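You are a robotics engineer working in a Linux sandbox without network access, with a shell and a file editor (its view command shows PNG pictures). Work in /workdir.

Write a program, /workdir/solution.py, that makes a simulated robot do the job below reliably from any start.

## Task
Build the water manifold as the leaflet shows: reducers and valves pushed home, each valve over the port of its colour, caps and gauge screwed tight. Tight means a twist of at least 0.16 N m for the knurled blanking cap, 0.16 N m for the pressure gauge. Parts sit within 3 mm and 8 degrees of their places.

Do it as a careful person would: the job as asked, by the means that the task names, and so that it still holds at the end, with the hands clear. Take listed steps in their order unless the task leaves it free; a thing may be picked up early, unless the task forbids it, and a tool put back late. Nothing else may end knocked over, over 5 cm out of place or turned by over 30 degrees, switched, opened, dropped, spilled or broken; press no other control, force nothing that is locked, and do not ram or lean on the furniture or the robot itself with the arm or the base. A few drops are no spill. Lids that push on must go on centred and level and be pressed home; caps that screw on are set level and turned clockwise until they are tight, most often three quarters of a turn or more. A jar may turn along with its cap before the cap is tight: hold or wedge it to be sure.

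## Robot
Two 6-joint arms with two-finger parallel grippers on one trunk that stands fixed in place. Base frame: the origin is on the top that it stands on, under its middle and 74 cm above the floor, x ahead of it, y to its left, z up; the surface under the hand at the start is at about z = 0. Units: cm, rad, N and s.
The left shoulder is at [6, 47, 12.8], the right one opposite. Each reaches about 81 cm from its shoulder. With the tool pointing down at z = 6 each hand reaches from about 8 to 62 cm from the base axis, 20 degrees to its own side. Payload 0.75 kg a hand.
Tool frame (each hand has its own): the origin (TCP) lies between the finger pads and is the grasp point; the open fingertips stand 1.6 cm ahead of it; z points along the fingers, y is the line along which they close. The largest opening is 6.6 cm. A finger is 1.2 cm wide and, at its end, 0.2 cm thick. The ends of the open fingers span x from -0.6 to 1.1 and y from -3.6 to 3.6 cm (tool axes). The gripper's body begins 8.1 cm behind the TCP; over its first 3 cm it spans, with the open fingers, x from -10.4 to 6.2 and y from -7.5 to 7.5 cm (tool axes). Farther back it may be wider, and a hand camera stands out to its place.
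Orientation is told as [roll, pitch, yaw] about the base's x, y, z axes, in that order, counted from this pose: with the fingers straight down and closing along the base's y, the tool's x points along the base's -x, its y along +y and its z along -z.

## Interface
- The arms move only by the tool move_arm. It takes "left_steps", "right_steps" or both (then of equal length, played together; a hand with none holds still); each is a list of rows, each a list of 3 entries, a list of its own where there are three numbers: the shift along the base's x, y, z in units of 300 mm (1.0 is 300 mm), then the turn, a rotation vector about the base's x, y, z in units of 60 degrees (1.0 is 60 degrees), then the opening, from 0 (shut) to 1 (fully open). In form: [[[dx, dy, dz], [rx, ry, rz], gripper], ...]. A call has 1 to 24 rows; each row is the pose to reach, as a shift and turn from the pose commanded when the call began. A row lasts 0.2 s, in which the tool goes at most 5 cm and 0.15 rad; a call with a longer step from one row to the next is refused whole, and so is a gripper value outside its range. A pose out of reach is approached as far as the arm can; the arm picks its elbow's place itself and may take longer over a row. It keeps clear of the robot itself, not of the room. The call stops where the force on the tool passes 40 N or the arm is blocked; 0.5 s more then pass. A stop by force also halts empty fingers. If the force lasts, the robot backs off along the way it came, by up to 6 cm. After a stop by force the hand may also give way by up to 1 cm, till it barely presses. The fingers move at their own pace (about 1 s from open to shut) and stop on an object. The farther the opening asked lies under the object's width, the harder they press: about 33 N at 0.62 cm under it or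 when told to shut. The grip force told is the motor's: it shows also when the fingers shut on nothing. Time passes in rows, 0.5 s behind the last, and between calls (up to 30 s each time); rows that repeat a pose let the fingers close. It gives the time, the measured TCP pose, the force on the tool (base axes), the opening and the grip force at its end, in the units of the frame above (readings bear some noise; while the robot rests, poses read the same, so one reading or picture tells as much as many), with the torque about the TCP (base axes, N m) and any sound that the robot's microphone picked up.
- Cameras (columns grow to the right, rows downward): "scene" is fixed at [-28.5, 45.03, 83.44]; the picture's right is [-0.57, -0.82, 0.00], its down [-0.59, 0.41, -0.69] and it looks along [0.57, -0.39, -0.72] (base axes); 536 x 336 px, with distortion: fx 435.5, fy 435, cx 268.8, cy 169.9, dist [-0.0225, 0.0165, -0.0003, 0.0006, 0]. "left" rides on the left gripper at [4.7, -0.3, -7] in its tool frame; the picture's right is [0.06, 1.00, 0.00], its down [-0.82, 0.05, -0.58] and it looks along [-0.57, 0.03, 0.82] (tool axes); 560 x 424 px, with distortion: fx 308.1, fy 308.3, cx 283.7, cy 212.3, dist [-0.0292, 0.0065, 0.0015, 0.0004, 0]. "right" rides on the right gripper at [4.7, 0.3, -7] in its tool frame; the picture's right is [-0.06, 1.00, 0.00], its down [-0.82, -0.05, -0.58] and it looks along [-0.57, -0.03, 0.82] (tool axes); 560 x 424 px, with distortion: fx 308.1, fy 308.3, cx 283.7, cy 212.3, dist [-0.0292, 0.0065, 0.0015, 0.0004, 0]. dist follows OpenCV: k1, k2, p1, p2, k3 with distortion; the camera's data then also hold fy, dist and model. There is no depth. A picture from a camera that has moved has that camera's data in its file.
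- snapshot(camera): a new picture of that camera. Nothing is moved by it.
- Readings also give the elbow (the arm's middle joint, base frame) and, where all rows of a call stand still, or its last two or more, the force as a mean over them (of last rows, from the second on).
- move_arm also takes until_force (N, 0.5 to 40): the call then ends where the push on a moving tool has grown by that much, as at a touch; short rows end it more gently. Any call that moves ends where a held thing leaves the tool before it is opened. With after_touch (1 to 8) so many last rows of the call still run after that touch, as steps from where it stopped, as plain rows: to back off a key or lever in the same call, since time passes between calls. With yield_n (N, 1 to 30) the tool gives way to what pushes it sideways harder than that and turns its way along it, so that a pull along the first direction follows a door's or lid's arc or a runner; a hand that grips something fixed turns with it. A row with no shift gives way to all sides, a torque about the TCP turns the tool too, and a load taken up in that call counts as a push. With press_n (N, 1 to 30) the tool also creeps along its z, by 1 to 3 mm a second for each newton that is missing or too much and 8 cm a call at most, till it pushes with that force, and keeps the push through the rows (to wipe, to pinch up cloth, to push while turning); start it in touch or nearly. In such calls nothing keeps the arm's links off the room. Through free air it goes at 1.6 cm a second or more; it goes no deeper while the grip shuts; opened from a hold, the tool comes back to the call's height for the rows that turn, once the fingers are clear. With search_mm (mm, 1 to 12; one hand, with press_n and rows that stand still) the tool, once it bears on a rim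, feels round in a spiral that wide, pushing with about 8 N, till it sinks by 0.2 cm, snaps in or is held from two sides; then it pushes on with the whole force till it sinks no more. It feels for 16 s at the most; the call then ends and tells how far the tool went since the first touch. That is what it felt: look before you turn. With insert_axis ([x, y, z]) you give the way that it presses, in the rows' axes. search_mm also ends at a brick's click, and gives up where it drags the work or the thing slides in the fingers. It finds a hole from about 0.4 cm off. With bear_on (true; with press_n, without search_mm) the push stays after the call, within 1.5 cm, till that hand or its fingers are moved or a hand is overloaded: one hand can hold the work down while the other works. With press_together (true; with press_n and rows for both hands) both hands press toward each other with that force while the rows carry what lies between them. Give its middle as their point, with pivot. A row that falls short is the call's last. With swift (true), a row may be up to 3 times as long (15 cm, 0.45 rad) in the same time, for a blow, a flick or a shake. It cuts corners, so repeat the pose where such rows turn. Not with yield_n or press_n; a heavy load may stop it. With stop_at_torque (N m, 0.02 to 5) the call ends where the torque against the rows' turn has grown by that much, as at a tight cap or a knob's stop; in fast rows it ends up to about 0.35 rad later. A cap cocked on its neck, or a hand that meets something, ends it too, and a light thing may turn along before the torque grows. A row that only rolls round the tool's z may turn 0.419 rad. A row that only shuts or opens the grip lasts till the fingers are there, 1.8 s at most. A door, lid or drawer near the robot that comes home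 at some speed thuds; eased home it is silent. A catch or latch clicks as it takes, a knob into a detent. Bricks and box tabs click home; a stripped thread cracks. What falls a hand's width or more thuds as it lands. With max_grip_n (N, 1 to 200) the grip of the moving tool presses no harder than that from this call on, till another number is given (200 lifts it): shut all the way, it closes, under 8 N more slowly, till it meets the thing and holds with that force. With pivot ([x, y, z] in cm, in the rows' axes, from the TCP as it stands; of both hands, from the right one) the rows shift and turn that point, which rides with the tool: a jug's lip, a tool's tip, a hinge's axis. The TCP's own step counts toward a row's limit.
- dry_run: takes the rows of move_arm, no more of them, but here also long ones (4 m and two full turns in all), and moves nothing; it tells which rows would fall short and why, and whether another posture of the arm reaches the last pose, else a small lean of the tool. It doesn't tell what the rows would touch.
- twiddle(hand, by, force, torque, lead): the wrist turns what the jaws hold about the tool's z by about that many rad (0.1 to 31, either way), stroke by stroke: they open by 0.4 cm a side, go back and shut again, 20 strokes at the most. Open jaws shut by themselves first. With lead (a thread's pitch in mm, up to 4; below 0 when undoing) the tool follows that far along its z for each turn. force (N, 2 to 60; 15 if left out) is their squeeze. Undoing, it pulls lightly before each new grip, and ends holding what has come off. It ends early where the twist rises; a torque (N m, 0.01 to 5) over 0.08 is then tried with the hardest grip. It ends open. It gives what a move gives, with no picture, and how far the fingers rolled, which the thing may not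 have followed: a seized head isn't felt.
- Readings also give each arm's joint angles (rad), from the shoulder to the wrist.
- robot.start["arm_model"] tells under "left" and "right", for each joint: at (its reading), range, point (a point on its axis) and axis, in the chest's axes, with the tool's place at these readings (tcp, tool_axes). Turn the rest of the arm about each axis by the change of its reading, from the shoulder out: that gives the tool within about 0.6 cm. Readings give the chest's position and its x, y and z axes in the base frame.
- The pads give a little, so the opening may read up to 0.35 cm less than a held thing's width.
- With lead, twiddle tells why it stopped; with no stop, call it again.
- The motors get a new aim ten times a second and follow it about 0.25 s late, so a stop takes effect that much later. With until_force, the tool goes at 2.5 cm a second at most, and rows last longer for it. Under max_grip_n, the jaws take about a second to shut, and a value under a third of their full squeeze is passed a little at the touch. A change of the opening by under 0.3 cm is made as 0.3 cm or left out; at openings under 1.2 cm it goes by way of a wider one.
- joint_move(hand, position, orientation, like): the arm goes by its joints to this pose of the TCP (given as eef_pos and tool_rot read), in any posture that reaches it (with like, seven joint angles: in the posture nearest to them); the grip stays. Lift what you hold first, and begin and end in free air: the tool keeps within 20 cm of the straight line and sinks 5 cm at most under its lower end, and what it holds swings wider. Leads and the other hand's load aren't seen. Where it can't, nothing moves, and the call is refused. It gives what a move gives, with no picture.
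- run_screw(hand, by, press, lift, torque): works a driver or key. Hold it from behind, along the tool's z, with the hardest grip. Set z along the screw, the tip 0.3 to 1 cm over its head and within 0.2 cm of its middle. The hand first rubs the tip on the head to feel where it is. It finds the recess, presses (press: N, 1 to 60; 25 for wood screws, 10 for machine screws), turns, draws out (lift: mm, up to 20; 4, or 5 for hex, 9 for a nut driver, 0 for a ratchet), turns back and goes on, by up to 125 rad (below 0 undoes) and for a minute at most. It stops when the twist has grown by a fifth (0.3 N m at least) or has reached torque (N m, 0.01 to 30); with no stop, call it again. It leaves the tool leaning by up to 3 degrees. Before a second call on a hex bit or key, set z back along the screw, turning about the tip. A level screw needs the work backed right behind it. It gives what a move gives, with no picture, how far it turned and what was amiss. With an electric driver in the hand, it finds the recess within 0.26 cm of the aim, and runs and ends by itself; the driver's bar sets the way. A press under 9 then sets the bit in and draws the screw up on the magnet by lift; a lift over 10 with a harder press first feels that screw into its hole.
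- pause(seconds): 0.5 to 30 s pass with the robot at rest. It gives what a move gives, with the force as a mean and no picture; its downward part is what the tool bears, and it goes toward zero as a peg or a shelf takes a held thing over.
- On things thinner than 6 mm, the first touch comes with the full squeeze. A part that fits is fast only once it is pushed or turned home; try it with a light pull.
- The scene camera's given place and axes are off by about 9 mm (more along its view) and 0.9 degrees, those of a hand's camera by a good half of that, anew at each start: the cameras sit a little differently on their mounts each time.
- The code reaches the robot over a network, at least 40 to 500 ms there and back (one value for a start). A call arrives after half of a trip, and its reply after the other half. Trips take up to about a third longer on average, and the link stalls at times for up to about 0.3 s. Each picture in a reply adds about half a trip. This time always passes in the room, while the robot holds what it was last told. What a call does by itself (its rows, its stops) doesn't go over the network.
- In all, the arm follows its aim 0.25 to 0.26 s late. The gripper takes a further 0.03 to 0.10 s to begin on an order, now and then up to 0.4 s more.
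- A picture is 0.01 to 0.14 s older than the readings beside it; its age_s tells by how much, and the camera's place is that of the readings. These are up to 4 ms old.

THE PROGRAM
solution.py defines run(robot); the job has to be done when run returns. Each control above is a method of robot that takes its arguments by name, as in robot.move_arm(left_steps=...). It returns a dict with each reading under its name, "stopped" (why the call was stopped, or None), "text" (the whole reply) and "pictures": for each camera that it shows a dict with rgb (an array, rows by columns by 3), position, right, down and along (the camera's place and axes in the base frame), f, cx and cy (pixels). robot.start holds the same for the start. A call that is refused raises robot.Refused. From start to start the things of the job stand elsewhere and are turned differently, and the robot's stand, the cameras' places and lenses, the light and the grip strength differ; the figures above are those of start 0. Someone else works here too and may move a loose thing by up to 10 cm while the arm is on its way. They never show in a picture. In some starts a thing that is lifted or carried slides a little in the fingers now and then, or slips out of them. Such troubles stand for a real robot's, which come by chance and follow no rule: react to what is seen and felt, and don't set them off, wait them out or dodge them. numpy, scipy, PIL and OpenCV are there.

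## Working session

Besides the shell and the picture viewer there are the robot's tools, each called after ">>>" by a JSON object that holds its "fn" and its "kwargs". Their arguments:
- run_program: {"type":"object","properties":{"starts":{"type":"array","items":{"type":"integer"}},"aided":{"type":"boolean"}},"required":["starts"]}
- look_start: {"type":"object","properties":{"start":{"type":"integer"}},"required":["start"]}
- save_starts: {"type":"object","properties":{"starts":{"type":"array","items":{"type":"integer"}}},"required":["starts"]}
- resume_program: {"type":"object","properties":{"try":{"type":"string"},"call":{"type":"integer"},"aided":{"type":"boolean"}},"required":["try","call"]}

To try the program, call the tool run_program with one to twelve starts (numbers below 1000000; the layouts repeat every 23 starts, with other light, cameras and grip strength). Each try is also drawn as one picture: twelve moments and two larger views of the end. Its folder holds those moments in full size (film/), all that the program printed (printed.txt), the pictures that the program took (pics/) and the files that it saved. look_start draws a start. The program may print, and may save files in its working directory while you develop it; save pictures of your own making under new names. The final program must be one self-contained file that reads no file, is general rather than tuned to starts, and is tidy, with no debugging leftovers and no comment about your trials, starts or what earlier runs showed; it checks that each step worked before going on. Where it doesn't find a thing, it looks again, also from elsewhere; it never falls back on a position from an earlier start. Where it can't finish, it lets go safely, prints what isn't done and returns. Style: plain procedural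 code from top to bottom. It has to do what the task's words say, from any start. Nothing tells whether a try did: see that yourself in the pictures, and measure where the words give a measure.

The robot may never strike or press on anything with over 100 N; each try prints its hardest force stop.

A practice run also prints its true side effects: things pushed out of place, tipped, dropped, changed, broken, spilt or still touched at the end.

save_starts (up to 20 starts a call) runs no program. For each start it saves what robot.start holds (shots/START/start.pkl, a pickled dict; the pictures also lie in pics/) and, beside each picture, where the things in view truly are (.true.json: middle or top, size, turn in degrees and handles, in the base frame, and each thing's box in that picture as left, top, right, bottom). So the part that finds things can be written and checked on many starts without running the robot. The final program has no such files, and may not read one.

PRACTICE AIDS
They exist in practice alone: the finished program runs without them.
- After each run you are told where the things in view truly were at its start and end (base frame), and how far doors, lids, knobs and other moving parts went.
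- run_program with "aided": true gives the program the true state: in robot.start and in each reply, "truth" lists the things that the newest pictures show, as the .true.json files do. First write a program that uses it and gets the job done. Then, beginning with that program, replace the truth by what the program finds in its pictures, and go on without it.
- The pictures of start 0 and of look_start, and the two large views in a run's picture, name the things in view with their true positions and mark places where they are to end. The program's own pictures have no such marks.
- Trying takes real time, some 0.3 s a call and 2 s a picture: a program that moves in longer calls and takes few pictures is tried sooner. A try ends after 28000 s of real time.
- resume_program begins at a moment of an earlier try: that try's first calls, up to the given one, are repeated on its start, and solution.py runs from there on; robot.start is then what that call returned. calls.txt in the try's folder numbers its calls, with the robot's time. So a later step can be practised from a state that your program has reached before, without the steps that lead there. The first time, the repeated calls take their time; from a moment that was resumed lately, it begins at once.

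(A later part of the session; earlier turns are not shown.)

```bash
cd /workdir && ls && ls src tmp && cat mk.sh && cat src/85_mount.py
```

```text
__pycache__
g.sh
lg.sh
mk.sh
pics
runs
shots
solution.py
src
start0
tmp
src:
10_arm.py
20_camera.py
30_manifold.py
40_parts.py
50_find.py
60_clear.py
70_plan.py
75_survey.py
80_handle.py
85_mount.py
90_run.py

tmp:
40_old.txt
85_old.txt
a.png
a1.png
b.png
ba.py
ba2.py
ba3.py
before_wrap.py
c1.py
c10.py
c11.py
c12.py
c13.py
c14.py
c15.py
c2.py
c3.py
c4.py
c5.py
c6.py
c7.py
c8.py
c9.py
cal.pkl
cap.png
d.py
dev.py
e.py
e1.py
e2.py
e3.py
e4.py
en.py
fail1.pkl
fail15.pkl
fail16.pkl
fail19.pkl
fail20.pkl
fail7.pkl
fail9.pkl
final_v1.py
flip.py
fr.py
fr2.py
fr3.py
g.py
gauge.png
ho.py
k1.py
kin.py
l1.txt
l2.txt
lay.py
lay2.py
lib0.py
lt.py
lv.py
meas.py
meas2.py
mkworlds.py
o0.txt
o1.txt
o2.txt
off.py
p1.py
p2.py
p3.py
p4.py
p5.py
p6.py
p7.py
p8.py
pk.py
plot.py
ps.py
ps2.py
r1.py
reducer.png
refit.py
s1.py
s2.py
s3.py
s4.py
s5.py
s6.py
sh1.py
sh2.py
sh3.py
sh4.py
sheet.py
t.py
tab.py
tl.py
v1.txt
v2.txt
valve.png
views.py
vw.py
worlds.pkl
worlds23.pkl
x.py
x2.py
zoom.py
zt.py
#!/bin/bash
# ./mk.sh [extra files]: build solution.py from src plus extras
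cd /workdir; cat src/*.py "$@" > solution.py; python -m py_compile solution.py && wc -l solution.py


# ---------------------------------------------------------------- mounting

STROKE = 5.5
SNUG, TIGHT = 0.12, 0.24  # N m as read; tight is well over the 0.16 that is asked, since friction shows in the reading
BEARING, WEDGE = 8.0, 15.0  # N down on a cap or gauge while it is turned, and sideways while a cap is tightened


def upright(job, hand, foot, wound=False):
    """The tool pose that has the held part upright with its lower end at a point.

    A valve's lever points to the labels; a wound wrist has a whole stroke before it.
    """
    name, (pos, rot) = job[hand]["holds"]["name"], job[hand]["holds"]["pose"]
    kind = kind_of(name)
    own = frame(rot[:, 2] if kind in LYING else -UP, rot[:, 0] if kind == "valve" else np.array([1.0, 0, 0]))
    tool = turn_z(job["manifold"][2] + np.pi) @ own.T
    if wound:
        tool = wound_back(hand, foot + 2 * UP, STROKE / 2)
    return foot - tool @ (pos + BOTTOM[kind] * rot[:, 2]), tool


def wound_back(hand, pos, angle):
    """The axes of an upright tool at a place, with the last joint turned back from its middle by an angle."""
    q = inverse(hand, pos, TOOL_DOWN)
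    return forward(hand, np.r_[q[:5], SIDE[hand] * angle])[1]


def top_part(job, station):
    return next((part for part in job["mounted"][::-1] if part["station"] == station), None)


def known_mouth(job, station):
    """The middle of the port, stud, reducer or valve that takes the next part at a station."""
    below = top_part(job, station)
    if below:
        return below["pose"][0] + SHAPES[kind_of(below["name"])][-1][1] * below["pose"][1][:, 2]
    return on_manifold(job["manifold"], [0, STATIONS[station], STUD_TOP if station == "stud" else RING_TOP])


def locate_mounted(view, part, kind=None):
    kind = "plugged" if part["name"] == "reducer" else kind
    return locate(view, part["name"], part["pose"], np.eye(3), [0.25, 0.25, 0.08], [0.5, 0.5, 4], kind)


def seen_mouth(job, view, station):
    """The mouth of a station as a view shows it, or None."""
    below = top_part(job, station)
    if below:
        (pos, rot), sureness = locate_mounted(view, below)
        return pos + SHAPES[kind_of(below["name"])][-1][1] * rot[:, 2] if sureness > SURE else None

    def outline(values, view):
        points, tangents, visible = manifold_outline(values, view)
        return points + values[3] * UP, tangents, visible & (np.linalg.norm((points - mouth)[:, :2], axis=1) < 13)

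    mouth, start = known_mouth(job, station), np.r_[job["manifold"], 0]
    fits = [fit_outline([view], outline, start, np.array([0.3, 0.3, 0.005, 0.15]), (4, 3, 2, 2), start + [x, y, 0, 0])
            for x in (0, 0.25, -0.25) for y in (0, 0.25, -0.25)]
    values, share, met = max(fits, key=lambda fit: fit[2])
    return on_manifold(values, [0, STATIONS[station], mouth[2] + values[3]]) if share > 0.55 and met > 30 else None


def sight_mouth(job, hand, station):
    """Look past the held part at the mouth of a station; returns where that is."""
    name, mouth = job[hand]["holds"]["name"], known_mouth(job, station)
    for aside in (3, -3, 4):
        foot = mouth + [-1, aside * SIDE[hand], 7 if name == "gauge" else 5]
        travel(job, hand, within_reach(hand, upright(job, hand, foot), mouth))
        seen = seen_mouth(job, look_at_held(job, hand), station)
        if seen is not None:
            return seen
    raise RuntimeError(f"the place for the {label(name)} isn't seen")


def enter(job, hand, station):
    """Lower the held part into or over the mouth of a station, trying round about if need be; returns that mouth.

    A part that sits askew in the fingers, or won't go, is put down to be picked anew.
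    """
    held = job[hand]["holds"]
    for aside in 0.25 * np.array([[0, 0, 0], [0, 0, 0], [1, 0, 0], [0, 1, 0], [0, -1, 0], [-1, 0, 0]]):
        mouth = sight_mouth(job, hand, station)
        if held["pose"][1][2, 2] > -np.cos(np.radians(13)):
            break
        touch, rot = upright(job, hand, mouth + aside, kind_of(held["name"]) not in LYING)
        travel(job, hand, (touch + 2.2 * UP, rot))
        settle(job, hand, touch + 0.5 * UP, rot, 0.11, 8)
        for _ in range(4):
            nudge(job, hand, easy_goal(hand, joints(job, hand), touch - 0.6 * UP, rot, 0.11))
            sunk = touch - tool_pose(job, hand)[0]
            if sunk[2] > 0.36 and np.linalg.norm(sunk[:2]) < 0.6:
                return mouth
        relax(job, hand)
        slide(job, hand, 3 * UP)
    put_down(job, hand, [])
    raise RuntimeError(f"the {label(held['name'])} doesn't go onto its place")


def work_in(job, hand, home):
    """Push the gripped reducer or valve down till it snaps, turning it to and fro so that it can't jam."""
    pos, rot = tool_pose(job, hand)[0], frame(-UP, tool_pose(job, hand)[1][:, 0])
    for force in (13, 16, 19, 22):
        q = inverse(hand, np.r_[pos[:2], max(tool_pose(job, hand)[0][2] - 0.5, home - 0.6)], rot)
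        ramp = [pushing(job, hand, q, -force * share * UP) for share in (0.4, 0.7)]
        wiggle = [pushing(job, hand, q, -force * UP, 0.1 * k) for k in (0, 1, 2, 1, 0, -1, -2, -1, 0, 1, 1, 0, 0)]
        if not strain(job, hand, ramp + wiggle + ramp[:1]) or snapped(job):
            return


def set_on(job, hand, station):
    """Set the held part onto its place; a reducer or valve is pushed in and let go, a cap or gauge stays in the hand."""
    name, in_hand = job[hand]["holds"]["name"], job[hand]["holds"]["pose"][0]
    part = dict(seated_part(job, name, station), hand=hand)
    job["heard"] = ""
    part["pose"][0][:2] = enter(job, hand, station)[:2]
    job["mounted"].append(part)
    job[hand]["holds"] = None
    if kind_of(name) in LYING:
        work_in(job, hand, part["pose"][0][2] + in_hand[2])
        withdraw(job, hand, TOP_WIDTH[kind_of(name)] + 2.1, 4)
    return part


def view_from_above(job, hand, part, aside=0):
    top = part["pose"][0] + SHAPES[kind_of(part["name"])][-1][1] * UP
    set_opening(job, hand, FULL_OPENING)
    travel(job, hand, within_reach(hand, (top + [-1.5, aside * SIDE[hand], 6], TOOL_DOWN), top))
    return look(job, hand)


def check_in_place(job, hand, part):
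    """Make sure by a look that a part stands at its station."""
    for aside in (0, 2.5, -2.5):
        pose, sureness = locate_mounted(view_from_above(job, hand, part, aside), part)
        if sureness > SURE:
            part["pose"][0][:2] = pose[0][:2]
            return
    job["mounted"].pop()
    raise RuntimeError(f"the {label(part['name'])} isn't on its place")


def snapped(job):
    """Whether the part was heard to snap home, and not to pop out again since."""
    return job["heard"].rfind("snap") > job["heard"].rfind("pop")


def push_home(job, hand, part):
    """Push a reducer by its shoulder or a valve by its rim with the fingertips, unless it has snapped home already.

    One that has crept home without a sound is known by how low the fingertips get.
    """
    check_in_place(job, hand, part)
    if snapped(job):
        return
    opening, height = (1.6, 0.3) if part["name"] == "reducer" else (1.9, 2.8)
    pos = part["pose"][0] + [0.27, 0, height + 1.6]
    travel(job, hand, (np.r_[pos[:2], known_mouth(job, part["station"])[2] + 4], TOOL_DOWN))
    set_opening(job, hand, opening + 0.8)
    settle(job, hand, pos + 1.6 * UP, TOOL_DOWN)
    set_opening(job, hand, opening)
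    q, shares = inverse(hand, pos, TOOL_DOWN), (0, 0.2, 0.4, 0.6, 0.8, 0.9, 1, 1, 1, 1, 0.5)
    for force in (24, 28, 31):
        if not strain(job, hand, [pushing(job, hand, q, -force * share * UP) for share in shares]) or snapped(job):
            break
    home = snapped(job) or abs(tool_pose(job, hand)[0][2] - pos[2]) < 0.3
    withdraw(job, hand, opening + 1.5, 6)
    check_in_place(job, hand, part)
    if not home:
        raise RuntimeError(f"the {label(part['name'])} doesn't go home")


def take_hold(job, hand, part, wound):
    """Grip a cap or gauge on its thread anew, with the wrist turned back by an angle."""
    width = TOP_WIDTH[part["name"]]
    pos = part["pose"][0] + 1.3 * UP
    relax(job, hand)
    set_opening(job, hand, width + 1.6)
    at, rot = tool_pose(job, hand)
    if np.linalg.norm(at - pos) > 2:
        travel(job, hand, (pos + 3.5 * UP, wound_back(hand, pos, wound)))
    else:
        if at[2] < pos[2] - 0.3 or np.linalg.norm((at - pos)[:2]) > 0.4:
            settle(job, hand, pos, frame(-UP, rot[:, 0]), 0.25)
        roll(job, hand, SIDE[hand] * joints(job, hand)[5] - wound, 0.4)
    settle(job, hand, pos, wound_back(hand, pos, wound))
    if not grip(job, hand, width):
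        withdraw(job, hand, width + 1.6, 4)
        check_in_place(job, hand, part)
        raise RuntimeError(f"the {hand} hand missed the {part['name']} on its thread")


def steady_twist(job, hand):
    """The mean of several readings of the twist, which is noisy."""
    readings = []
    for _ in range(5):
        send(job, hand, [row(job, hand)])
        readings.append(twist(job, hand))
    return np.mean(readings)


def upright_joints(job, hand):
    pos, rot = tool_pose(job, hand)
    return inverse(hand, pos, frame(-UP, rot[:, 0]))


def turn_till_snug(job, hand):
    """Turn the gripped cap or gauge on as far as the wrist goes; tells whether it has come up against its seat.

    The hand bears down meanwhile, as a valve that turns along with its cap would otherwise ride up on its reducer.
    """
    def bear_down(*angles):
        strain(job, hand, [pushing(job, hand, np.r_[q[:5], joints(job, hand)[5]], -BEARING * UP, angle) for angle in angles])

    q = upright_joints(job, hand)
    bear_down(0)
    for _ in range(5):
        room = STROKE / 2 + SIDE[hand] * joints(job, hand)[5]
        if room < 0.2:
            break
        if roll(job, hand, min(room, 2.75), 0.115, stop_at_torque=0.06)["stopped"]:
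            bear_down(0, 0.05, 0.1)
        if twist(job, hand) > 0.8 * SNUG and steady_twist(job, hand) > SNUG:
            return True
    return False


def tighten_gauge(job, hand, gauge):
    """Turn a snug gauge on in small steps; tells whether it has got tight."""
    take_hold(job, hand, gauge, 0.35)
    for _ in range(14):
        roll(job, hand, 0.04, 0.04)
        if twist(job, hand) > TIGHT and steady_twist(job, hand) > TIGHT + 0.04:
            withdraw(job, hand, FULL_OPENING, 4)
            check_in_place(job, hand, gauge)
            return True
    return False


def lever_yaw(view, name, pos):
    """Which way the lever of a capped valve points in a view from above, and how plainly it shows there."""
    corners = [[LEVER[j, 0], 1.06 * LEVER[k, 1], LEVER[1, 2]] for j, k in ((0, 0), (0, 1), (1, 1), (1, 0))]
    rim, tangents = joined([segment(corners[k - 1], corners[k], 8) for k in (0, 2, 3)])
    face, paint = (rim + np.mean(corners, 0)) / 2, view["masks"][PAINT[name]].astype(np.float32)
    yaws, ratings = np.radians(np.arange(360)), []
    for yaw in yaws:
        pixels, ahead, inside = (project(view, points @ turn_z(yaw).T + pos)
                                 for points in (rim, rim + 0.01 * tangents, face))
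        off, strength = find_edges(view, pixels, unit(ahead - pixels)[:, ::-1] * [1, -1], 3)
        ratings.append(sample(paint, inside).mean() * np.mean(np.minimum(strength, 1) / (1 + (off / 3) ** 2)))
    return yaws[np.argmax(ratings)], max(ratings)


def lever_error(job, hand, cap):
    """By what angle the lever of the valve under a cap has to be turned clockwise to point to the labels."""
    pos, spread = cap["pose"][0], np.full(3, 0.3)
    set_opening(job, hand, FULL_OPENING)
    for wound in (-1.3, 0.0, 1.3):
        rot = wound_back(hand, pos, wound) @ turn_y(np.radians(15))
        travel(job, hand, within_reach(hand, (pos + 16 * UP - rot @ job[hand]["seat"][:3], rot), pos))
        view = look(job, hand)
        edges = edge_scorer(view, "cap", (pos, np.eye(3)), 1.5)
        guess = best_guess(lambda tries: edges(tries, 0 * tries), spread, 600)
        shift, share, _ = fit_outline([view], lambda values, view: part_outline("cap", pos + values, np.eye(3), view),
                                      np.zeros(3), spread, (3, 2, 2), guess)
        yaw, plainness = lever_yaw(view, cap["station"], pos + shift - (SEATED["cap"] - SEATED["valve"]) * UP)
        if share > SURE and plainness > 0.3:
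            return (yaw - job["manifold"][2]) % (2 * np.pi) - np.pi
    raise RuntimeError(f"the capped {label(cap['station'])} isn't seen")


def wring(job, hand, q, stages):
    """Take a hand that grips a cap at these joint angles through stages of (push down, push aside, turn)."""
    across = unit(np.cross(UP, forward(hand, q)[0] - shoulder(hand)))
    rows = np.concatenate([np.linspace(a, b, int(np.max(abs(np.subtract(b, a)) / [6, 4, 0.07])) + 2)[1:]
                           for a, b in zip(stages, stages[1:])])
    strain(job, hand, [pushing(job, hand, q, aside * across - down * UP, angle) for down, aside, angle in rows])


def wedge_and_twist(job, hand, cap, aside):
    """Turn a snug cap on while a push from the side wedges its valve on the reducer; returns the twist as read."""
    take_hold(job, hand, cap, 0.6)
    q = upright_joints(job, hand)
    wring(job, hand, q, [(0, 0, 0), (BEARING, 0, 0), (BEARING, 0, 0.2), (BEARING, aside, 0.2), (BEARING, aside, 0.7)])
    readings = [twist(job, hand)]
    while len(readings) < 3 and not roll(job, hand, 0.12, 0.06)["stopped"]:
        readings.append(twist(job, hand))
    wring(job, hand, q, [(BEARING, aside, 0.94), (BEARING, 0, 0.94)])
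    withdraw(job, hand, TOP_WIDTH["cap"] + 1.6, 4)
    return np.mean(readings)


def turn_valve(job, hand, cap, angle):
    """Turn a valve clockwise by its tight cap."""
    take_hold(job, hand, cap, angle / 2)
    beyond = (BEARING, 0, angle + 0.03 * np.sign(angle))
    wring(job, hand, upright_joints(job, hand), [(0, 0, 0), (BEARING, 0, 0), beyond, beyond, (BEARING, 0, angle)])
    withdraw(job, hand, TOP_WIDTH["cap"] + 1.6, 4)


def tighten_cap(job, hand, cap):
    """Tighten a snug cap, and turn the valve's lever back to the labels; tells whether both have worked.

    The valve is wedged one way and then the other, so that the moment of that push drops out of the twist.
    It still turns along: a lever that is dragged shows that the cap is on its seat,
    and one that follows it back that the cap holds.
    """
    if np.mean([wedge_and_twist(job, hand, cap, aside) for aside in (WEDGE, -WEDGE)]) < TIGHT:
        return False
    error = lever_error(job, hand, cap)
    if -10 < np.degrees(error) < 25:
        return False
    for _ in range(4):
        turn_valve(job, hand, cap, error)
        before, error = error, lever_error(job, hand, cap)
        if abs(error) < np.radians(4):
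            return True
        if abs(error) > 0.6 * abs(before) + np.radians(3):
            break
    return False


def screw_tight(job, hand, part):
    """Run a cap or gauge down its thread, stroke by stroke, and tighten it."""
    name = part["name"]
    tighten = tighten_cap if name == "cap" else tighten_gauge
    for stroke in range(10):
        if job[hand]["opening"] > 0:
            take_hold(job, hand, part, STROKE / 2)
        if (turn_till_snug(job, hand) or stroke > 5) and tighten(job, hand, part):
            return
        if job[hand]["opening"] == 0:
            relax(job, hand)
            set_opening(job, hand, TOP_WIDTH[name] + 1.6)
    raise RuntimeError(f"the {name} doesn't get tight")
```

```bash
cd /workdir && cat tmp/dev.py; echo ------; cat tmp/x.py; echo ------; cat tmp/x2.py; echo ------; cat tmp/e.py; echo ------; cat tmp/e3.py; echo -----; cat tmp/e4.py; echo ------; cat tmp/r1.py
```

```text
# ======== development wrappers (not part of the program)
import time, pickle, traceback, inspect as _insp, os
np.set_printoptions(suppress=True,linewidth=220,precision=2)
T0=time.time(); OUT=open('out.txt','a'); DEPTH=[0]; JOB=[None]; CALLS=[0]; TRUTH=[[]]; PICS=[0]
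def log(*a):
    j=JOB[0]; print('%4d %6.1f'%(CALLS[0],j['reply']['clock'] if j else 0),'  '*DEPTH[0]+' '.join(str(x) for x in a),file=OUT,flush=True)
def brief(x):
    if isinstance(x,dict):
        if 'robot' in x: return ''
        if 'rgb' in x: return 'view'
        if 'name' in x and 'pose' in x: return x['name']+str(np.round(x['pose'][0],1))
        if 'clock' in x: return 'STOP:'+x['stopped'][:90] if x['stopped'] else 'ok'
        return '{}'
    if isinstance(x,np.ndarray): return str(np.round(x,2)) if x.size<7 else ''
    if isinstance(x,list) and x and isinstance(x[0],np.ndarray): return '%drows'%len(x)
    if isinstance(x,(tuple,list)): return '('+','.join(brief(v) for v in x[:4])+')'
    if isinstance(x,(float,np.floating)): return '%.3f'%x
    return str(x)[:20] if not callable(x) else ''
def state(hand):
    j=JOB[0]; r=j['reply']; p,R=tool_pose(j,hand)
    return 'tcp %s z %s q5 %.2f F %s tw %.2f w %.2f %s'%(p,R[:2,2].round(3),joints(j,hand)[5],np.round(r[hand+'_contact_force']).astype(int),twist(j,hand),r[hand+'_grip_width'],r.get('heard') or '')
def wrap(name,enter=False,st=False):
    f=globals()[name]
    def g(*a,**k):
        head=name+' '+' '.join(filter(None,[brief(x) for x in a]+['%s=%s'%(n,brief(v)) for n,v in k.items()]))
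        c0=CALLS[0]
        if enter: log('>',head); DEPTH[0]+=1
        try: r=f(*a,**k)
        except Exception as e:
            log('!!',name,repr(e)[:200]); raise
        finally:
            if enter: DEPTH[0]-=1
        if not enter: log(head,'->',brief(r),'[%d]'%(CALLS[0]-c0),state(a[1]) if st else '')
        elif r is not None: log('<',name,brief(r))
        return r
    globals()[name]=g
class Spy:
    def __init__(s,robot): s.r=robot; s.start=robot.start; s.Refused=robot.Refused
    def __getattr__(s,n):
        f=getattr(s.r,n)
        def g(**k):
            r=f(**k); CALLS[0]+=1
            if r.get('clock',0)>3300: raise TimeoutError('dev abort')
            if n=='snapshot': PICS[0]+=1; TRUTH[0]=r.get('truth',[])
            if r.get('stopped') or r.get('heard'): log('   reply:',r.get('stopped'),r.get('heard'))
            return r
        return g
_look=look; VIEWS=[]
def look(job,hand):
    v=_look(job,hand); os.makedirs('views',exist_ok=True); tag='%04d'%CALLS[0]; v['tag']=tag
    keep={k:x for k,x in v.items() if k not in('rgb','masks','fingers')}; keep['rgb']=cv2.imencode('.png',np.clip(v['rgb'][:,:,::-1],0,255).astype(np.uint8))[1]; keep['truth']=TRUTH[0]; keep['fits']=[]
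    v['keep']=keep; pickle.dump(keep,open('views/'+tag+'.pkl','wb'))
    return v
_locate=locate
def locate(view,name,pose,axes,shift,tilt,kind=None):
    r=_locate(view,name,pose,axes,shift,tilt,kind); p=r[0]; floor=-9
    if 'keep' in view:
        view['keep']['fits'].append(dict(args=(name,pose,axes,shift,tilt,kind,floor),result=r,fingers=cv2.imencode('.png',view['fingers'])[1])); pickle.dump(view['keep'],open('views/'+view['tag']+'.pkl','wb'))
    T=sorted([t for t in TRUTH[0] if label(name) in t['name']],key=lambda t:np.linalg.norm(np.array(t['centre'])-p[0]))[:1]
    c=p[0]+(.63*p[1][:,0] if name in COLOURS else 0)
    log('locate',name,kind or '','sure %.2f'%r[1],'at',p[0],'moved',(p[0]-pose[0])@axes,np.degrees(turn_vector(p[1]@pose[1].T)@axes).round(1),'tilt %.1f yaw %.1f'%(np.degrees(np.arccos(p[1][2,2])),np.degrees(np.arctan2(p[1][1,0],p[1][0,0]))),*['| err %s tilt %s yaw %s'%(c-t['centre'],t['tilt'],t['yaw']) for t in T])
    return r
_nudge=nudge
def nudge(job,hand,goal):
    _nudge(job,hand,goal)
    if _insp.stack()[1].function!='settle': log('nudge',forward(hand,goal)[0],state(hand))
_seen=seen_mouth
def seen_mouth(job,view,station):
    r=_seen(job,view,station); log('mouth',station,r,None if r is None else r-known_mouth(job,station)); return r
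def checkpoint(job):
    os.makedirs('ck',exist_ok=True); pickle.dump({k:v for k,v in job.items() if k not in('robot','reply')},open('ck/%04d.pkl'%CALLS[0],'wb'))
for n in 'first_survey search look_round clear_the_way pick drag put_down hand_over fetch enter set_on push_home screw_tight take_hold check_in_place tighten_cap tighten_gauge turn_valve wedge_and_twist work_in lever_error back_off let_go withdraw mount'.split(): wrap(n,True)
for n in 'settle roll grip steady_twist strain'.split(): wrap(n,False,True)
for n in 'calibrate choose_grasp free_place plan_hand_over lever_yaw'.split(): wrap(n)
def ckwrap(name):
    f=globals()[name]
    def g(job,*a,**k): checkpoint(job); return f(job,*a,**k)
    globals()[name]=g
for n in 'mount set_on screw_tight tighten_cap hand_over clear_the_way back_off put_down'.split(): ckwrap(n)
_stock=take_stock
def take_stock(job,views):
    _stock(job,views); log('stock',job['manifold'],len(views),' '.join('%s(%.0f,%.0f)%.2f'%(p['name'][:3],*p['pose'][0][:2],p['score']) for p in job['parts']))
    for h in SIDE: log('  ',h,np.degrees(job[h]['offset']),job[h]['mount'][:3],np.degrees(job[h]['mount'][3:]))
_new=new_job
def new_job(robot):
    JOB[0]=_new(robot); return JOB[0]
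def resumed(robot,path):
    job=JOB[0]=dict(pickle.load(open(path,'rb')),robot=Spy(robot),reply=robot.start); CALLS[0]=int(os.path.basename(path)[:4]); return job
_run=run
def run(robot):
    try: _run(Spy(robot))
    except Exception: log(traceback.format_exc()); print(traceback.format_exc()[-300:])
    log('end real %d pics %d'%(time.time()-T0,PICS[0]))
------
def tr(job,h,name,tag=''):
    s=job['robot'].snapshot(camera=h); p=tool_pose(job,h)[0]
    T=sorted([t for t in s.get('truth',[]) if name in t['name']],key=lambda t:np.linalg.norm(np.array(t['centre'])-p))
    log(tag,state(h),'truth',[(t['centre'],t['yaw'],t['tilt']) for t in T[:1]]); return T[0] if T else None
def cv(job,h,col,tag=''):
    s=job['robot'].snapshot(camera=h); p=tool_pose(job,h)[0]
    c,v=[min([t for t in s.get('truth',[]) if n in t['name']],key=lambda t:np.linalg.norm(np.array(t['centre'])-p),default=None) for n in('blanking',col+' valve')]
    log(tag,state(h),*(['cap',c['centre'],'valve',v['centre'],v['yaw'],'tilt',v['tilt'],'rel',(c['yaw']-v['yaw']+180)%360-180] if c and v else []))
------
def truth_of(name,near):
    return min([t for t in TRUTH[0] if name in t['name']],key=lambda t:np.linalg.norm(np.array(t['centre'])-near),default=None)
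------
def truth_of(name,near):
    return min([t for t in TRUTH[0] if name in t['name']],key=lambda t:np.linalg.norm(np.array(t['centre'])-near),default=None)
_le=lever_error
def lever_error(job,h,cap):
    r=_le(job,h,cap); c,v=truth_of('blanking',cap['pose'][0]),truth_of(cap['station']+' valve',cap['pose'][0])
    if c and v: log('LEVER',cap['station'],h,'seen %.0f true %.0f'%(np.degrees(r),(v['yaw']+270)%360-180),'z',v['centre'][2],c['centre'][2],'tilt',v['tilt'],'rel',(c['yaw']-v['yaw']+180)%360-180)
    return r
_tc=tighten_cap
def tighten_cap(job,h,part):
    job['robot'].snapshot(camera=h); c,v=truth_of('blanking',part['pose'][0]),truth_of(part['station']+' valve',part['pose'][0])
    if c and v: log('LEVER',part['station'],h,'snug true %.0f'%((v['yaw']+270)%360-180),'z',v['centre'][2],c['centre'][2],'tilt',v['tilt'],'rel',(c['yaw']-v['yaw']+180)%360-180)
    return _tc(job,h,part)
_strain=strain
def strain(job,h,aims):
    r=_strain(job,h,aims); fn=[f.function for f in _insp.stack()[1:4]]
    if 'work_in' in fn or 'push_home' in fn:
        part=job['mounted'][-1]; job['robot'].snapshot(camera=h); t=truth_of(label(part['name']),part['pose'][0])
        log('PUSH','work' if 'work_in' in fn else 'tips',part['name'],part['station'],h,r,state(h),'|',t and (t['centre'][2],t['tilt'],t['yaw']))
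    return r
------
_wt=wedge_and_twist
def wedge_and_twist(job,hand,cap,aside):
    r=_wt(job,hand,cap,aside)
    job['robot'].snapshot(camera=hand); p=cap['pose'][0]; c=truth_of('blanking',p); v=truth_of('valve',p)
    log('PEAK %.3f'%r,hand,aside,*([v['yaw'],'z',v['centre'][2],'rel',(c['yaw']-v['yaw']+180)%360-180] if c and v else []))
    return r
-----
# one station only, then extra wedges
_run2=run
def run(robot):
    st=['blue','green','yellow','red'][int(abs(robot.start['left_eef_pos'][0])*100)%4]
    STEPS[:]=[s for s in STEPS if s[1]==st]
    _run2(robot)
_st=screw_tight
def screw_tight(job,hand,part):
    _st(job,hand,part); log('EXTRA')
    for a in (15,-15,-12,12): wedge_and_twist(job,hand,part,a)
------
_strain0=strain
def run(robot):
    job=JOB[0]=_new(Spy(robot)); h='left'; job[h]['opening']=0.0
    def show(tag):
        s=job['robot'].snapshot(camera=h); t=truth_of('reducer',np.array([18,16,8.8]))
        log(tag,state(h),'|',t and (t['centre'][2],t['tilt'])); return t['centre'][2]
    show('start')
    pos,rot=tool_pose(job,h)
    def wiggle(**o):
        axis=forward(h,motor_aim(job,h)-SAG)[1][:,2]; d=o.pop('dz',0)
        return send(job,h,[row(job,h,[0,0,-d],0.1*k*axis) for k in (0,0,1,2,1,0,-1,-2,-1,0,1,1,0,0)],**o)
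    def down():
        for force in (8,8):
            q=inverse(h,np.r_[pos[:2],max(tool_pose(job,h)[0][2]-0.9,11.4)],rot)
            _strain0(job,h,[pushing(job,h,q,-force*UP,0.1*k) for k in (0,1,2,1,0,-1,-2,-1,0,0)]); show('down')
    def pull():
        relax(job,h); set_opening(job,h,3.0); settle(job,h,np.r_[pos[:2]+[.03,.08],11.75],rot); set_opening(job,h,0); q=inverse(h,tool_pose(job,h)[0],rot)
        for f in (4,8,12,16,20,25):
            _strain0(job,h,[pushing(job,h,q,f*UP)]*3)
            if show('pull%d'%f)>8.85: break
        settle(job,h,np.r_[pos[:2],12.6],rot,0.3); return show('out')>8.85
    for variant in 'abab':
        job['heard']=''; down()
        if variant=='a':
            for k in range(12):
                r=wiggle(dz=0.25); show('step')
                if 'snap' in job['heard'] or r['stopped']: break
        else:
            for f in (10,14,18,22,26,30):
                r=wiggle(press_n=f); show('press%d'%f)
                if 'snap' in job['heard']: break
        if not pull(): break
```

```bash
cd /workdir && cat src/10_arm.py
```

```text
"""Build the water manifold: the gauge, then the reducers, the valves and the caps, as the leaflet shows.

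The hand cameras find the manifold and the parts; the manifold also serves to calibrate the arms.
Reducers and valves lie on the bench, so one hand picks them and the other takes them end on.
Lengths are in cm, angles in rad, forces in N; a pose is (position, axes). All state is in the dict `job`.
"""
import functools
import itertools

import cv2
import numpy as np
from scipy.optimize import least_squares
from scipy.spatial.transform import Rotation

# ---------------------------------------------------------------- kinematics

SIDE = {"left": 1, "right": -1}
OTHER = {"left": "right", "right": "left"}
UP = np.array([0.0, 0.0, 1.0])
TOOL_DOWN = np.diag([-1.0, 1.0, -1.0])
FLANGE = np.array([[0.0, 0.0, 1.0], [0.0, 1.0, 0.0], [-1.0, 0.0, 0.0]])
UPPER_ARM, ELBOW_OFFSET, FOREARM, HAND = 30.0, 5.955, 30.0, 19.98
JOINT_LOW = np.array([-2.9, -1.6, 0.42, -2.0, 0.25, -2.95])
JOINT_HIGH = np.array([2.9, 1.15, 2.9, 2.0, 2.13, 2.95])
FULL_OPENING = 6.6
SHOULDER, ROLL = np.eye(6)[[1, 5]]
FRICTION = np.array([0.3, 0.0, 1.4, 0.11, 0.28, 0.04])  # N m a joint; the shoulder's grows with the arm's reach
SOFTNESS = np.radians([0.3, 0.35, 0.3, 1.6, 0.8, 3.0])  # rad per N m, within the friction
LOAD_SOFTNESS = np.radians([0.85, 0.22, 0.16, 0.9, 1.3, 6.0])  # and beyond it
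SAG = np.radians([0.0, 0.0, 0.0, 0.0, 1.2, 0.0])


def turn(vector):
    return cv2.Rodrigues(np.asarray(vector, float))[0]


def turn_x(angle):
    return turn([angle, 0, 0])


def turn_y(angle):
    return turn([0, angle, 0])


def turn_z(angle):
    return turn([0, 0, angle])


def turn_vector(rot):
    return cv2.Rodrigues(np.ascontiguousarray(rot))[0].ravel()


def unit(vector):
    vector = np.asarray(vector, float)
    return vector / (np.linalg.norm(vector, axis=-1, keepdims=True) + 1e-12)


def frame(z, x):
    """Axes with this z, and with x as near to this x as can be."""
    z = unit(z)
    x = unit(x - z * np.dot(z, x))
    return np.c_[x, np.cross(z, x), z]


def chain(outer, inner):
    """The pose `inner`, which is told in the frame `outer`."""
    return outer[0] + outer[1] @ inner[0], outer[1] @ inner[1]


def reverse(pose):
    return -pose[1].T @ pose[0], pose[1].T


def backed(pose, distance):
    """A tool pose drawn back along its fingers."""
    return pose[0] - distance * pose[1][:, 2], pose[1]


def shoulder(hand):
    return np.array([6.0, 47.0 * SIDE[hand], 12.8])


def links(hand, q):
    """Elbow, wrist, TCP, tool axes and joint axes at the six joint angles."""
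    sign = -SIDE[hand]
    upper = turn_z(sign * q[0]) @ turn_y(q[1])
    elbow = shoulder(hand) + upper @ [ELBOW_OFFSET, 0, UPPER_ARM]
    fore = upper @ turn_y(q[2] - np.pi / 2)
    wrist = elbow + FOREARM * fore[:, 0]
    bent = fore @ turn_x(sign * q[3]) @ turn_y(q[4])
    rot = bent @ turn_x(sign * q[5]) @ FLANGE
    axes = np.array([sign * UP, upper[:, 1], upper[:, 1], sign * fore[:, 0], bent[:, 1], sign * bent[:, 0]])
    return elbow, wrist, wrist + HAND * rot[:, 2], rot, axes


def forward(hand, q):
    return links(hand, q)[2:4]


def inverse(hand, pos, rot):
    """Joint angles (elbow up, wrist bent down) for a pose; the arm stretches toward one that is too far."""
    sign = -SIDE[hand]
    wrist = pos - HAND * rot[:, 2] - shoulder(hand)
    upper, skew = np.hypot(ELBOW_OFFSET, UPPER_ARM), np.arctan2(ELBOW_OFFSET, UPPER_ARM)
    bend = np.arccos(np.clip((wrist @ wrist - upper**2 - FOREARM**2) / (2 * upper * FOREARM), -1, 1))
    waist = np.arctan2(wrist[1], wrist[0])
    lift = np.arctan2(np.hypot(wrist[0], wrist[1]), wrist[2]) - skew
    lift -= np.arctan2(FOREARM * np.sin(bend), upper + FOREARM * np.cos(bend))
    m = (turn_z(waist) @ turn_y(lift + bend + skew - np.pi / 2)).T @ rot @ FLANGE.T
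    return np.array([sign * waist, lift, bend + skew, sign * np.arctan2(m[1, 0], -m[2, 0]),
                     np.arccos(np.clip(m[0, 0], -1, 1)), sign * np.arctan2(m[0, 1], m[0, 2])])


def read_pose(reply, hand):
    rot = Rotation.from_euler("xyz", reply[hand + "_tool_rot"]).as_matrix() @ TOOL_DOWN
    return np.array(reply[hand + "_eef_pos"], float), rot


def joints(job, hand):
    """True joint angles: the readings plus the calibrated offsets."""
    return np.delete(job["reply"][hand + "_joint angles"], 2) + job[hand]["offset"]


def tool_pose(job, hand):
    return forward(hand, joints(job, hand))


def room_to_foot(hand, pos, rot):
    """How much nearer to the arm's own foot the robot would let the gripper's body come, at most."""
    body = pos - 8.4 * rot[:, 2]
    return np.linalg.norm(body - np.r_[shoulder(hand)[:2], np.clip(body[2], 0, 5.6)]) - 18.3


def joints_for(hand, pos, rot):
    """Joint angles for a pose, or None where the arm can't take it."""
    q = inverse(hand, np.asarray(pos, float), rot)
    return q if np.all(q > JOINT_LOW) and np.all(q < JOINT_HIGH) and room_to_foot(hand, pos, rot) > 0 else None


def joint_lag(job, hand):
    """How far each joint stands off its motor's aim, and how much of that friction alone can hold."""
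    elbow, wrist, _, _, axes = links(hand, joints(job, hand))
    force, moment = job["reply"][hand + "_contact_force"], job["reply"][hand + "_moment"]
    levers = (wrist - [shoulder(hand), shoulder(hand), elbow]) / 100
    reach = np.hypot(*levers[0, :2])
    torque = np.r_[np.cross(axes[:3], levers) @ force, axes[3:] @ moment] - 1.75 * reach * SHOULDER
    friction = FRICTION + 5.0 * reach * SHOULDER
    held = np.clip(torque, -friction, friction)
    return SOFTNESS * held + LOAD_SOFTNESS * (torque - held), SOFTNESS * friction


# ---------------------------------------------------------------- moving


def send(job, hand, rows, **options):
    job["reply"] = job["robot"].move_arm(**{hand + "_steps": rows}, **options)
    job["heard"] += str(job["reply"].get("heard") or "")
    return job["reply"]


def row(job, hand, shift=(0, 0, 0), spin=(0, 0, 0)):
    return [[float(v) / 30 for v in shift], [float(v) / (np.pi / 3) for v in spin], job[hand]["opening"] / FULL_OPENING]


def motor_aim(job, hand):
    return joints(job, hand) - joint_lag(job, hand)[0]


def rows_through(job, hand, start, aims):
    """Rows that take the motors' aim from start through these true joint angles."""
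    offset = job[hand]["offset"] + SAG
    pos0, rot0 = forward(hand, start - offset)
    poses = [forward(hand, q - offset) for q in aims]
    return [row(job, hand, pos - pos0, turn_vector(rot @ rot0.T)) for pos, rot in poses]


def steps_between(hand, start, goal, stride=3.5):
    """Joint angles from start to goal, each a permitted row after the one before."""
    poses = [forward(hand, q) for q in np.linspace(start, goal, 9)]
    longest = max(max(np.linalg.norm(b[0] - a[0]) / stride, np.linalg.norm(turn_vector(b[1] @ a[1].T)) / 0.11)
                  for a, b in zip(poses, poses[1:]))
    return list(np.linspace(start, goal, int(8 * longest) + 2)[1:])


def follow(job, hand, waypoints, stride=3.5):
    """Take the motors' aim through joint-space waypoints."""
    aims, last = [], joints(job, hand)
    for q in waypoints:
        aims += steps_between(hand, last, q, stride)
        last = q
    aims.append(last)
    while aims:
        start = motor_aim(job, hand)
        aims = steps_between(hand, start, aims[0], 4.5) + aims[1:]
        if send(job, hand, rows_through(job, hand, start, aims[:24]))["stopped"]:
            raise RuntimeError(f"the {hand} arm was stopped: {job['reply']['stopped']}")
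        aims = aims[24:]


def nudge(job, hand, goal):
    """A short move in which each joint that has to turn is aimed past its friction."""
    start, (lag, band) = joints(job, hand), joint_lag(job, hand)
    lag, way = np.clip(lag, -1.3 * band, 1.3 * band), np.sign(goal - start)
    slack = np.maximum(band + way * lag, 0) * np.clip(abs(goal - start) / np.radians(0.12), 0, 1)
    follow(job, hand, [q - lag + way * slack for q in steps_between(hand, start, goal, 1.0)], 4.5)


def pose_error(hand, q, pos, rot):
    """How far the tool is off a pose: sideways counts in full, height and turn for less."""
    at, axes = forward(hand, q)
    return np.r_[(at - pos) * [1, 1, 0.5], 7 * turn_vector(axes @ rot.T)]


def easy_goal(hand, start, pos, rot, tolerance):
    """Joint angles for a pose nearby that leave the shoulder and elbow, which stick, alone where that will do."""
    goal = inverse(hand, pos, rot)
    slopes = np.array([pose_error(hand, goal + 1e-4 * step, pos, rot) for step in np.eye(6)]).T / 1e-4
    for still in ([1, 2], [1], [2]):
        free, change = np.delete(np.arange(6), still), np.zeros(6)
        change[still] = (start - goal)[still]
        change[free] = np.linalg.lstsq(slopes[:, free], -slopes @ change, rcond=None)[0]
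        if np.linalg.norm(slopes @ change) < min(0.7 * tolerance, 0.15):
            return goal + change
    return goal


def settle(job, hand, pos, rot, tolerance=0.13, tries=7):
    """Bring the tool straight to a pose nearby, to within the tolerance (cm) if it can; tells how far off it is."""
    for left in range(tries, -1, -1):
        off = np.linalg.norm(pose_error(hand, joints(job, hand), pos, rot))
        if off < tolerance or left == 0:
            return off
        nudge(job, hand, easy_goal(hand, joints(job, hand), pos, rot, tolerance))


def slide(job, hand, shift, tolerance=0.8):
    pos, rot = tool_pose(job, hand)
    return settle(job, hand, pos + shift, rot, tolerance, 3)


def relax(job, hand):
    """Stop pushing: leave each motor no more lag than its joint's friction holds."""
    lag, band = joint_lag(job, hand)
    if np.any(abs(lag) > 1.2 * band):
        follow(job, hand, [joints(job, hand) - np.clip(lag, -0.7 * band, 0.7 * band)])


def pushing(job, hand, q, force, rolled=0.0):
    """The motors' aim at which a tool that is held at these joint angles pushes with this force, rolled clockwise."""
    elbow, wrist, pos, _, axes = links(hand, q)
    torque = np.cross(axes, (pos - [shoulder(hand), shoulder(hand), elbow, wrist, wrist, wrist]) / 100) @ force
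    return q + LOAD_SOFTNESS * torque + joint_lag(job, hand)[1] * np.clip(torque, -1, 1) - SIDE[hand] * rolled * ROLL


def strain(job, hand, aims):
    """Take the motors' aim through these joint angles, a row each, while the work holds the tool; False if stopped."""
    start = motor_aim(job, hand)
    aims = steps_between(hand, start, aims[0], 1.0) + list(aims[1:])
    for first in range(0, len(aims), 24):
        if send(job, hand, rows_through(job, hand, aims[first - 1] if first else start, aims[first:first + 24]))["stopped"]:
            return False
    return True


def set_opening(job, hand, opening):
    job[hand]["opening"] = float(np.clip(opening, 0, FULL_OPENING))
    return send(job, hand, [row(job, hand)])[hand + "_grip_width"]


def roll(job, hand, angle, step, **options):
    """Turn the last joint alone, clockwise as seen from behind the tool where the angle is positive."""
    count = max(int(np.ceil(abs(angle) / step)), 1)
    axis = forward(hand, motor_aim(job, hand) - job[hand]["offset"] - SAG)[1][:, 2]
    return send(job, hand, [row(job, hand, spin=axis * angle * (k + 1) / count) for k in range(count)], **options)


def twist(job, hand):
    """The torque with which the work resists a clockwise roll."""
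    return -float(np.dot(job["reply"][hand + "_moment"], tool_pose(job, hand)[1][:, 2]))
```

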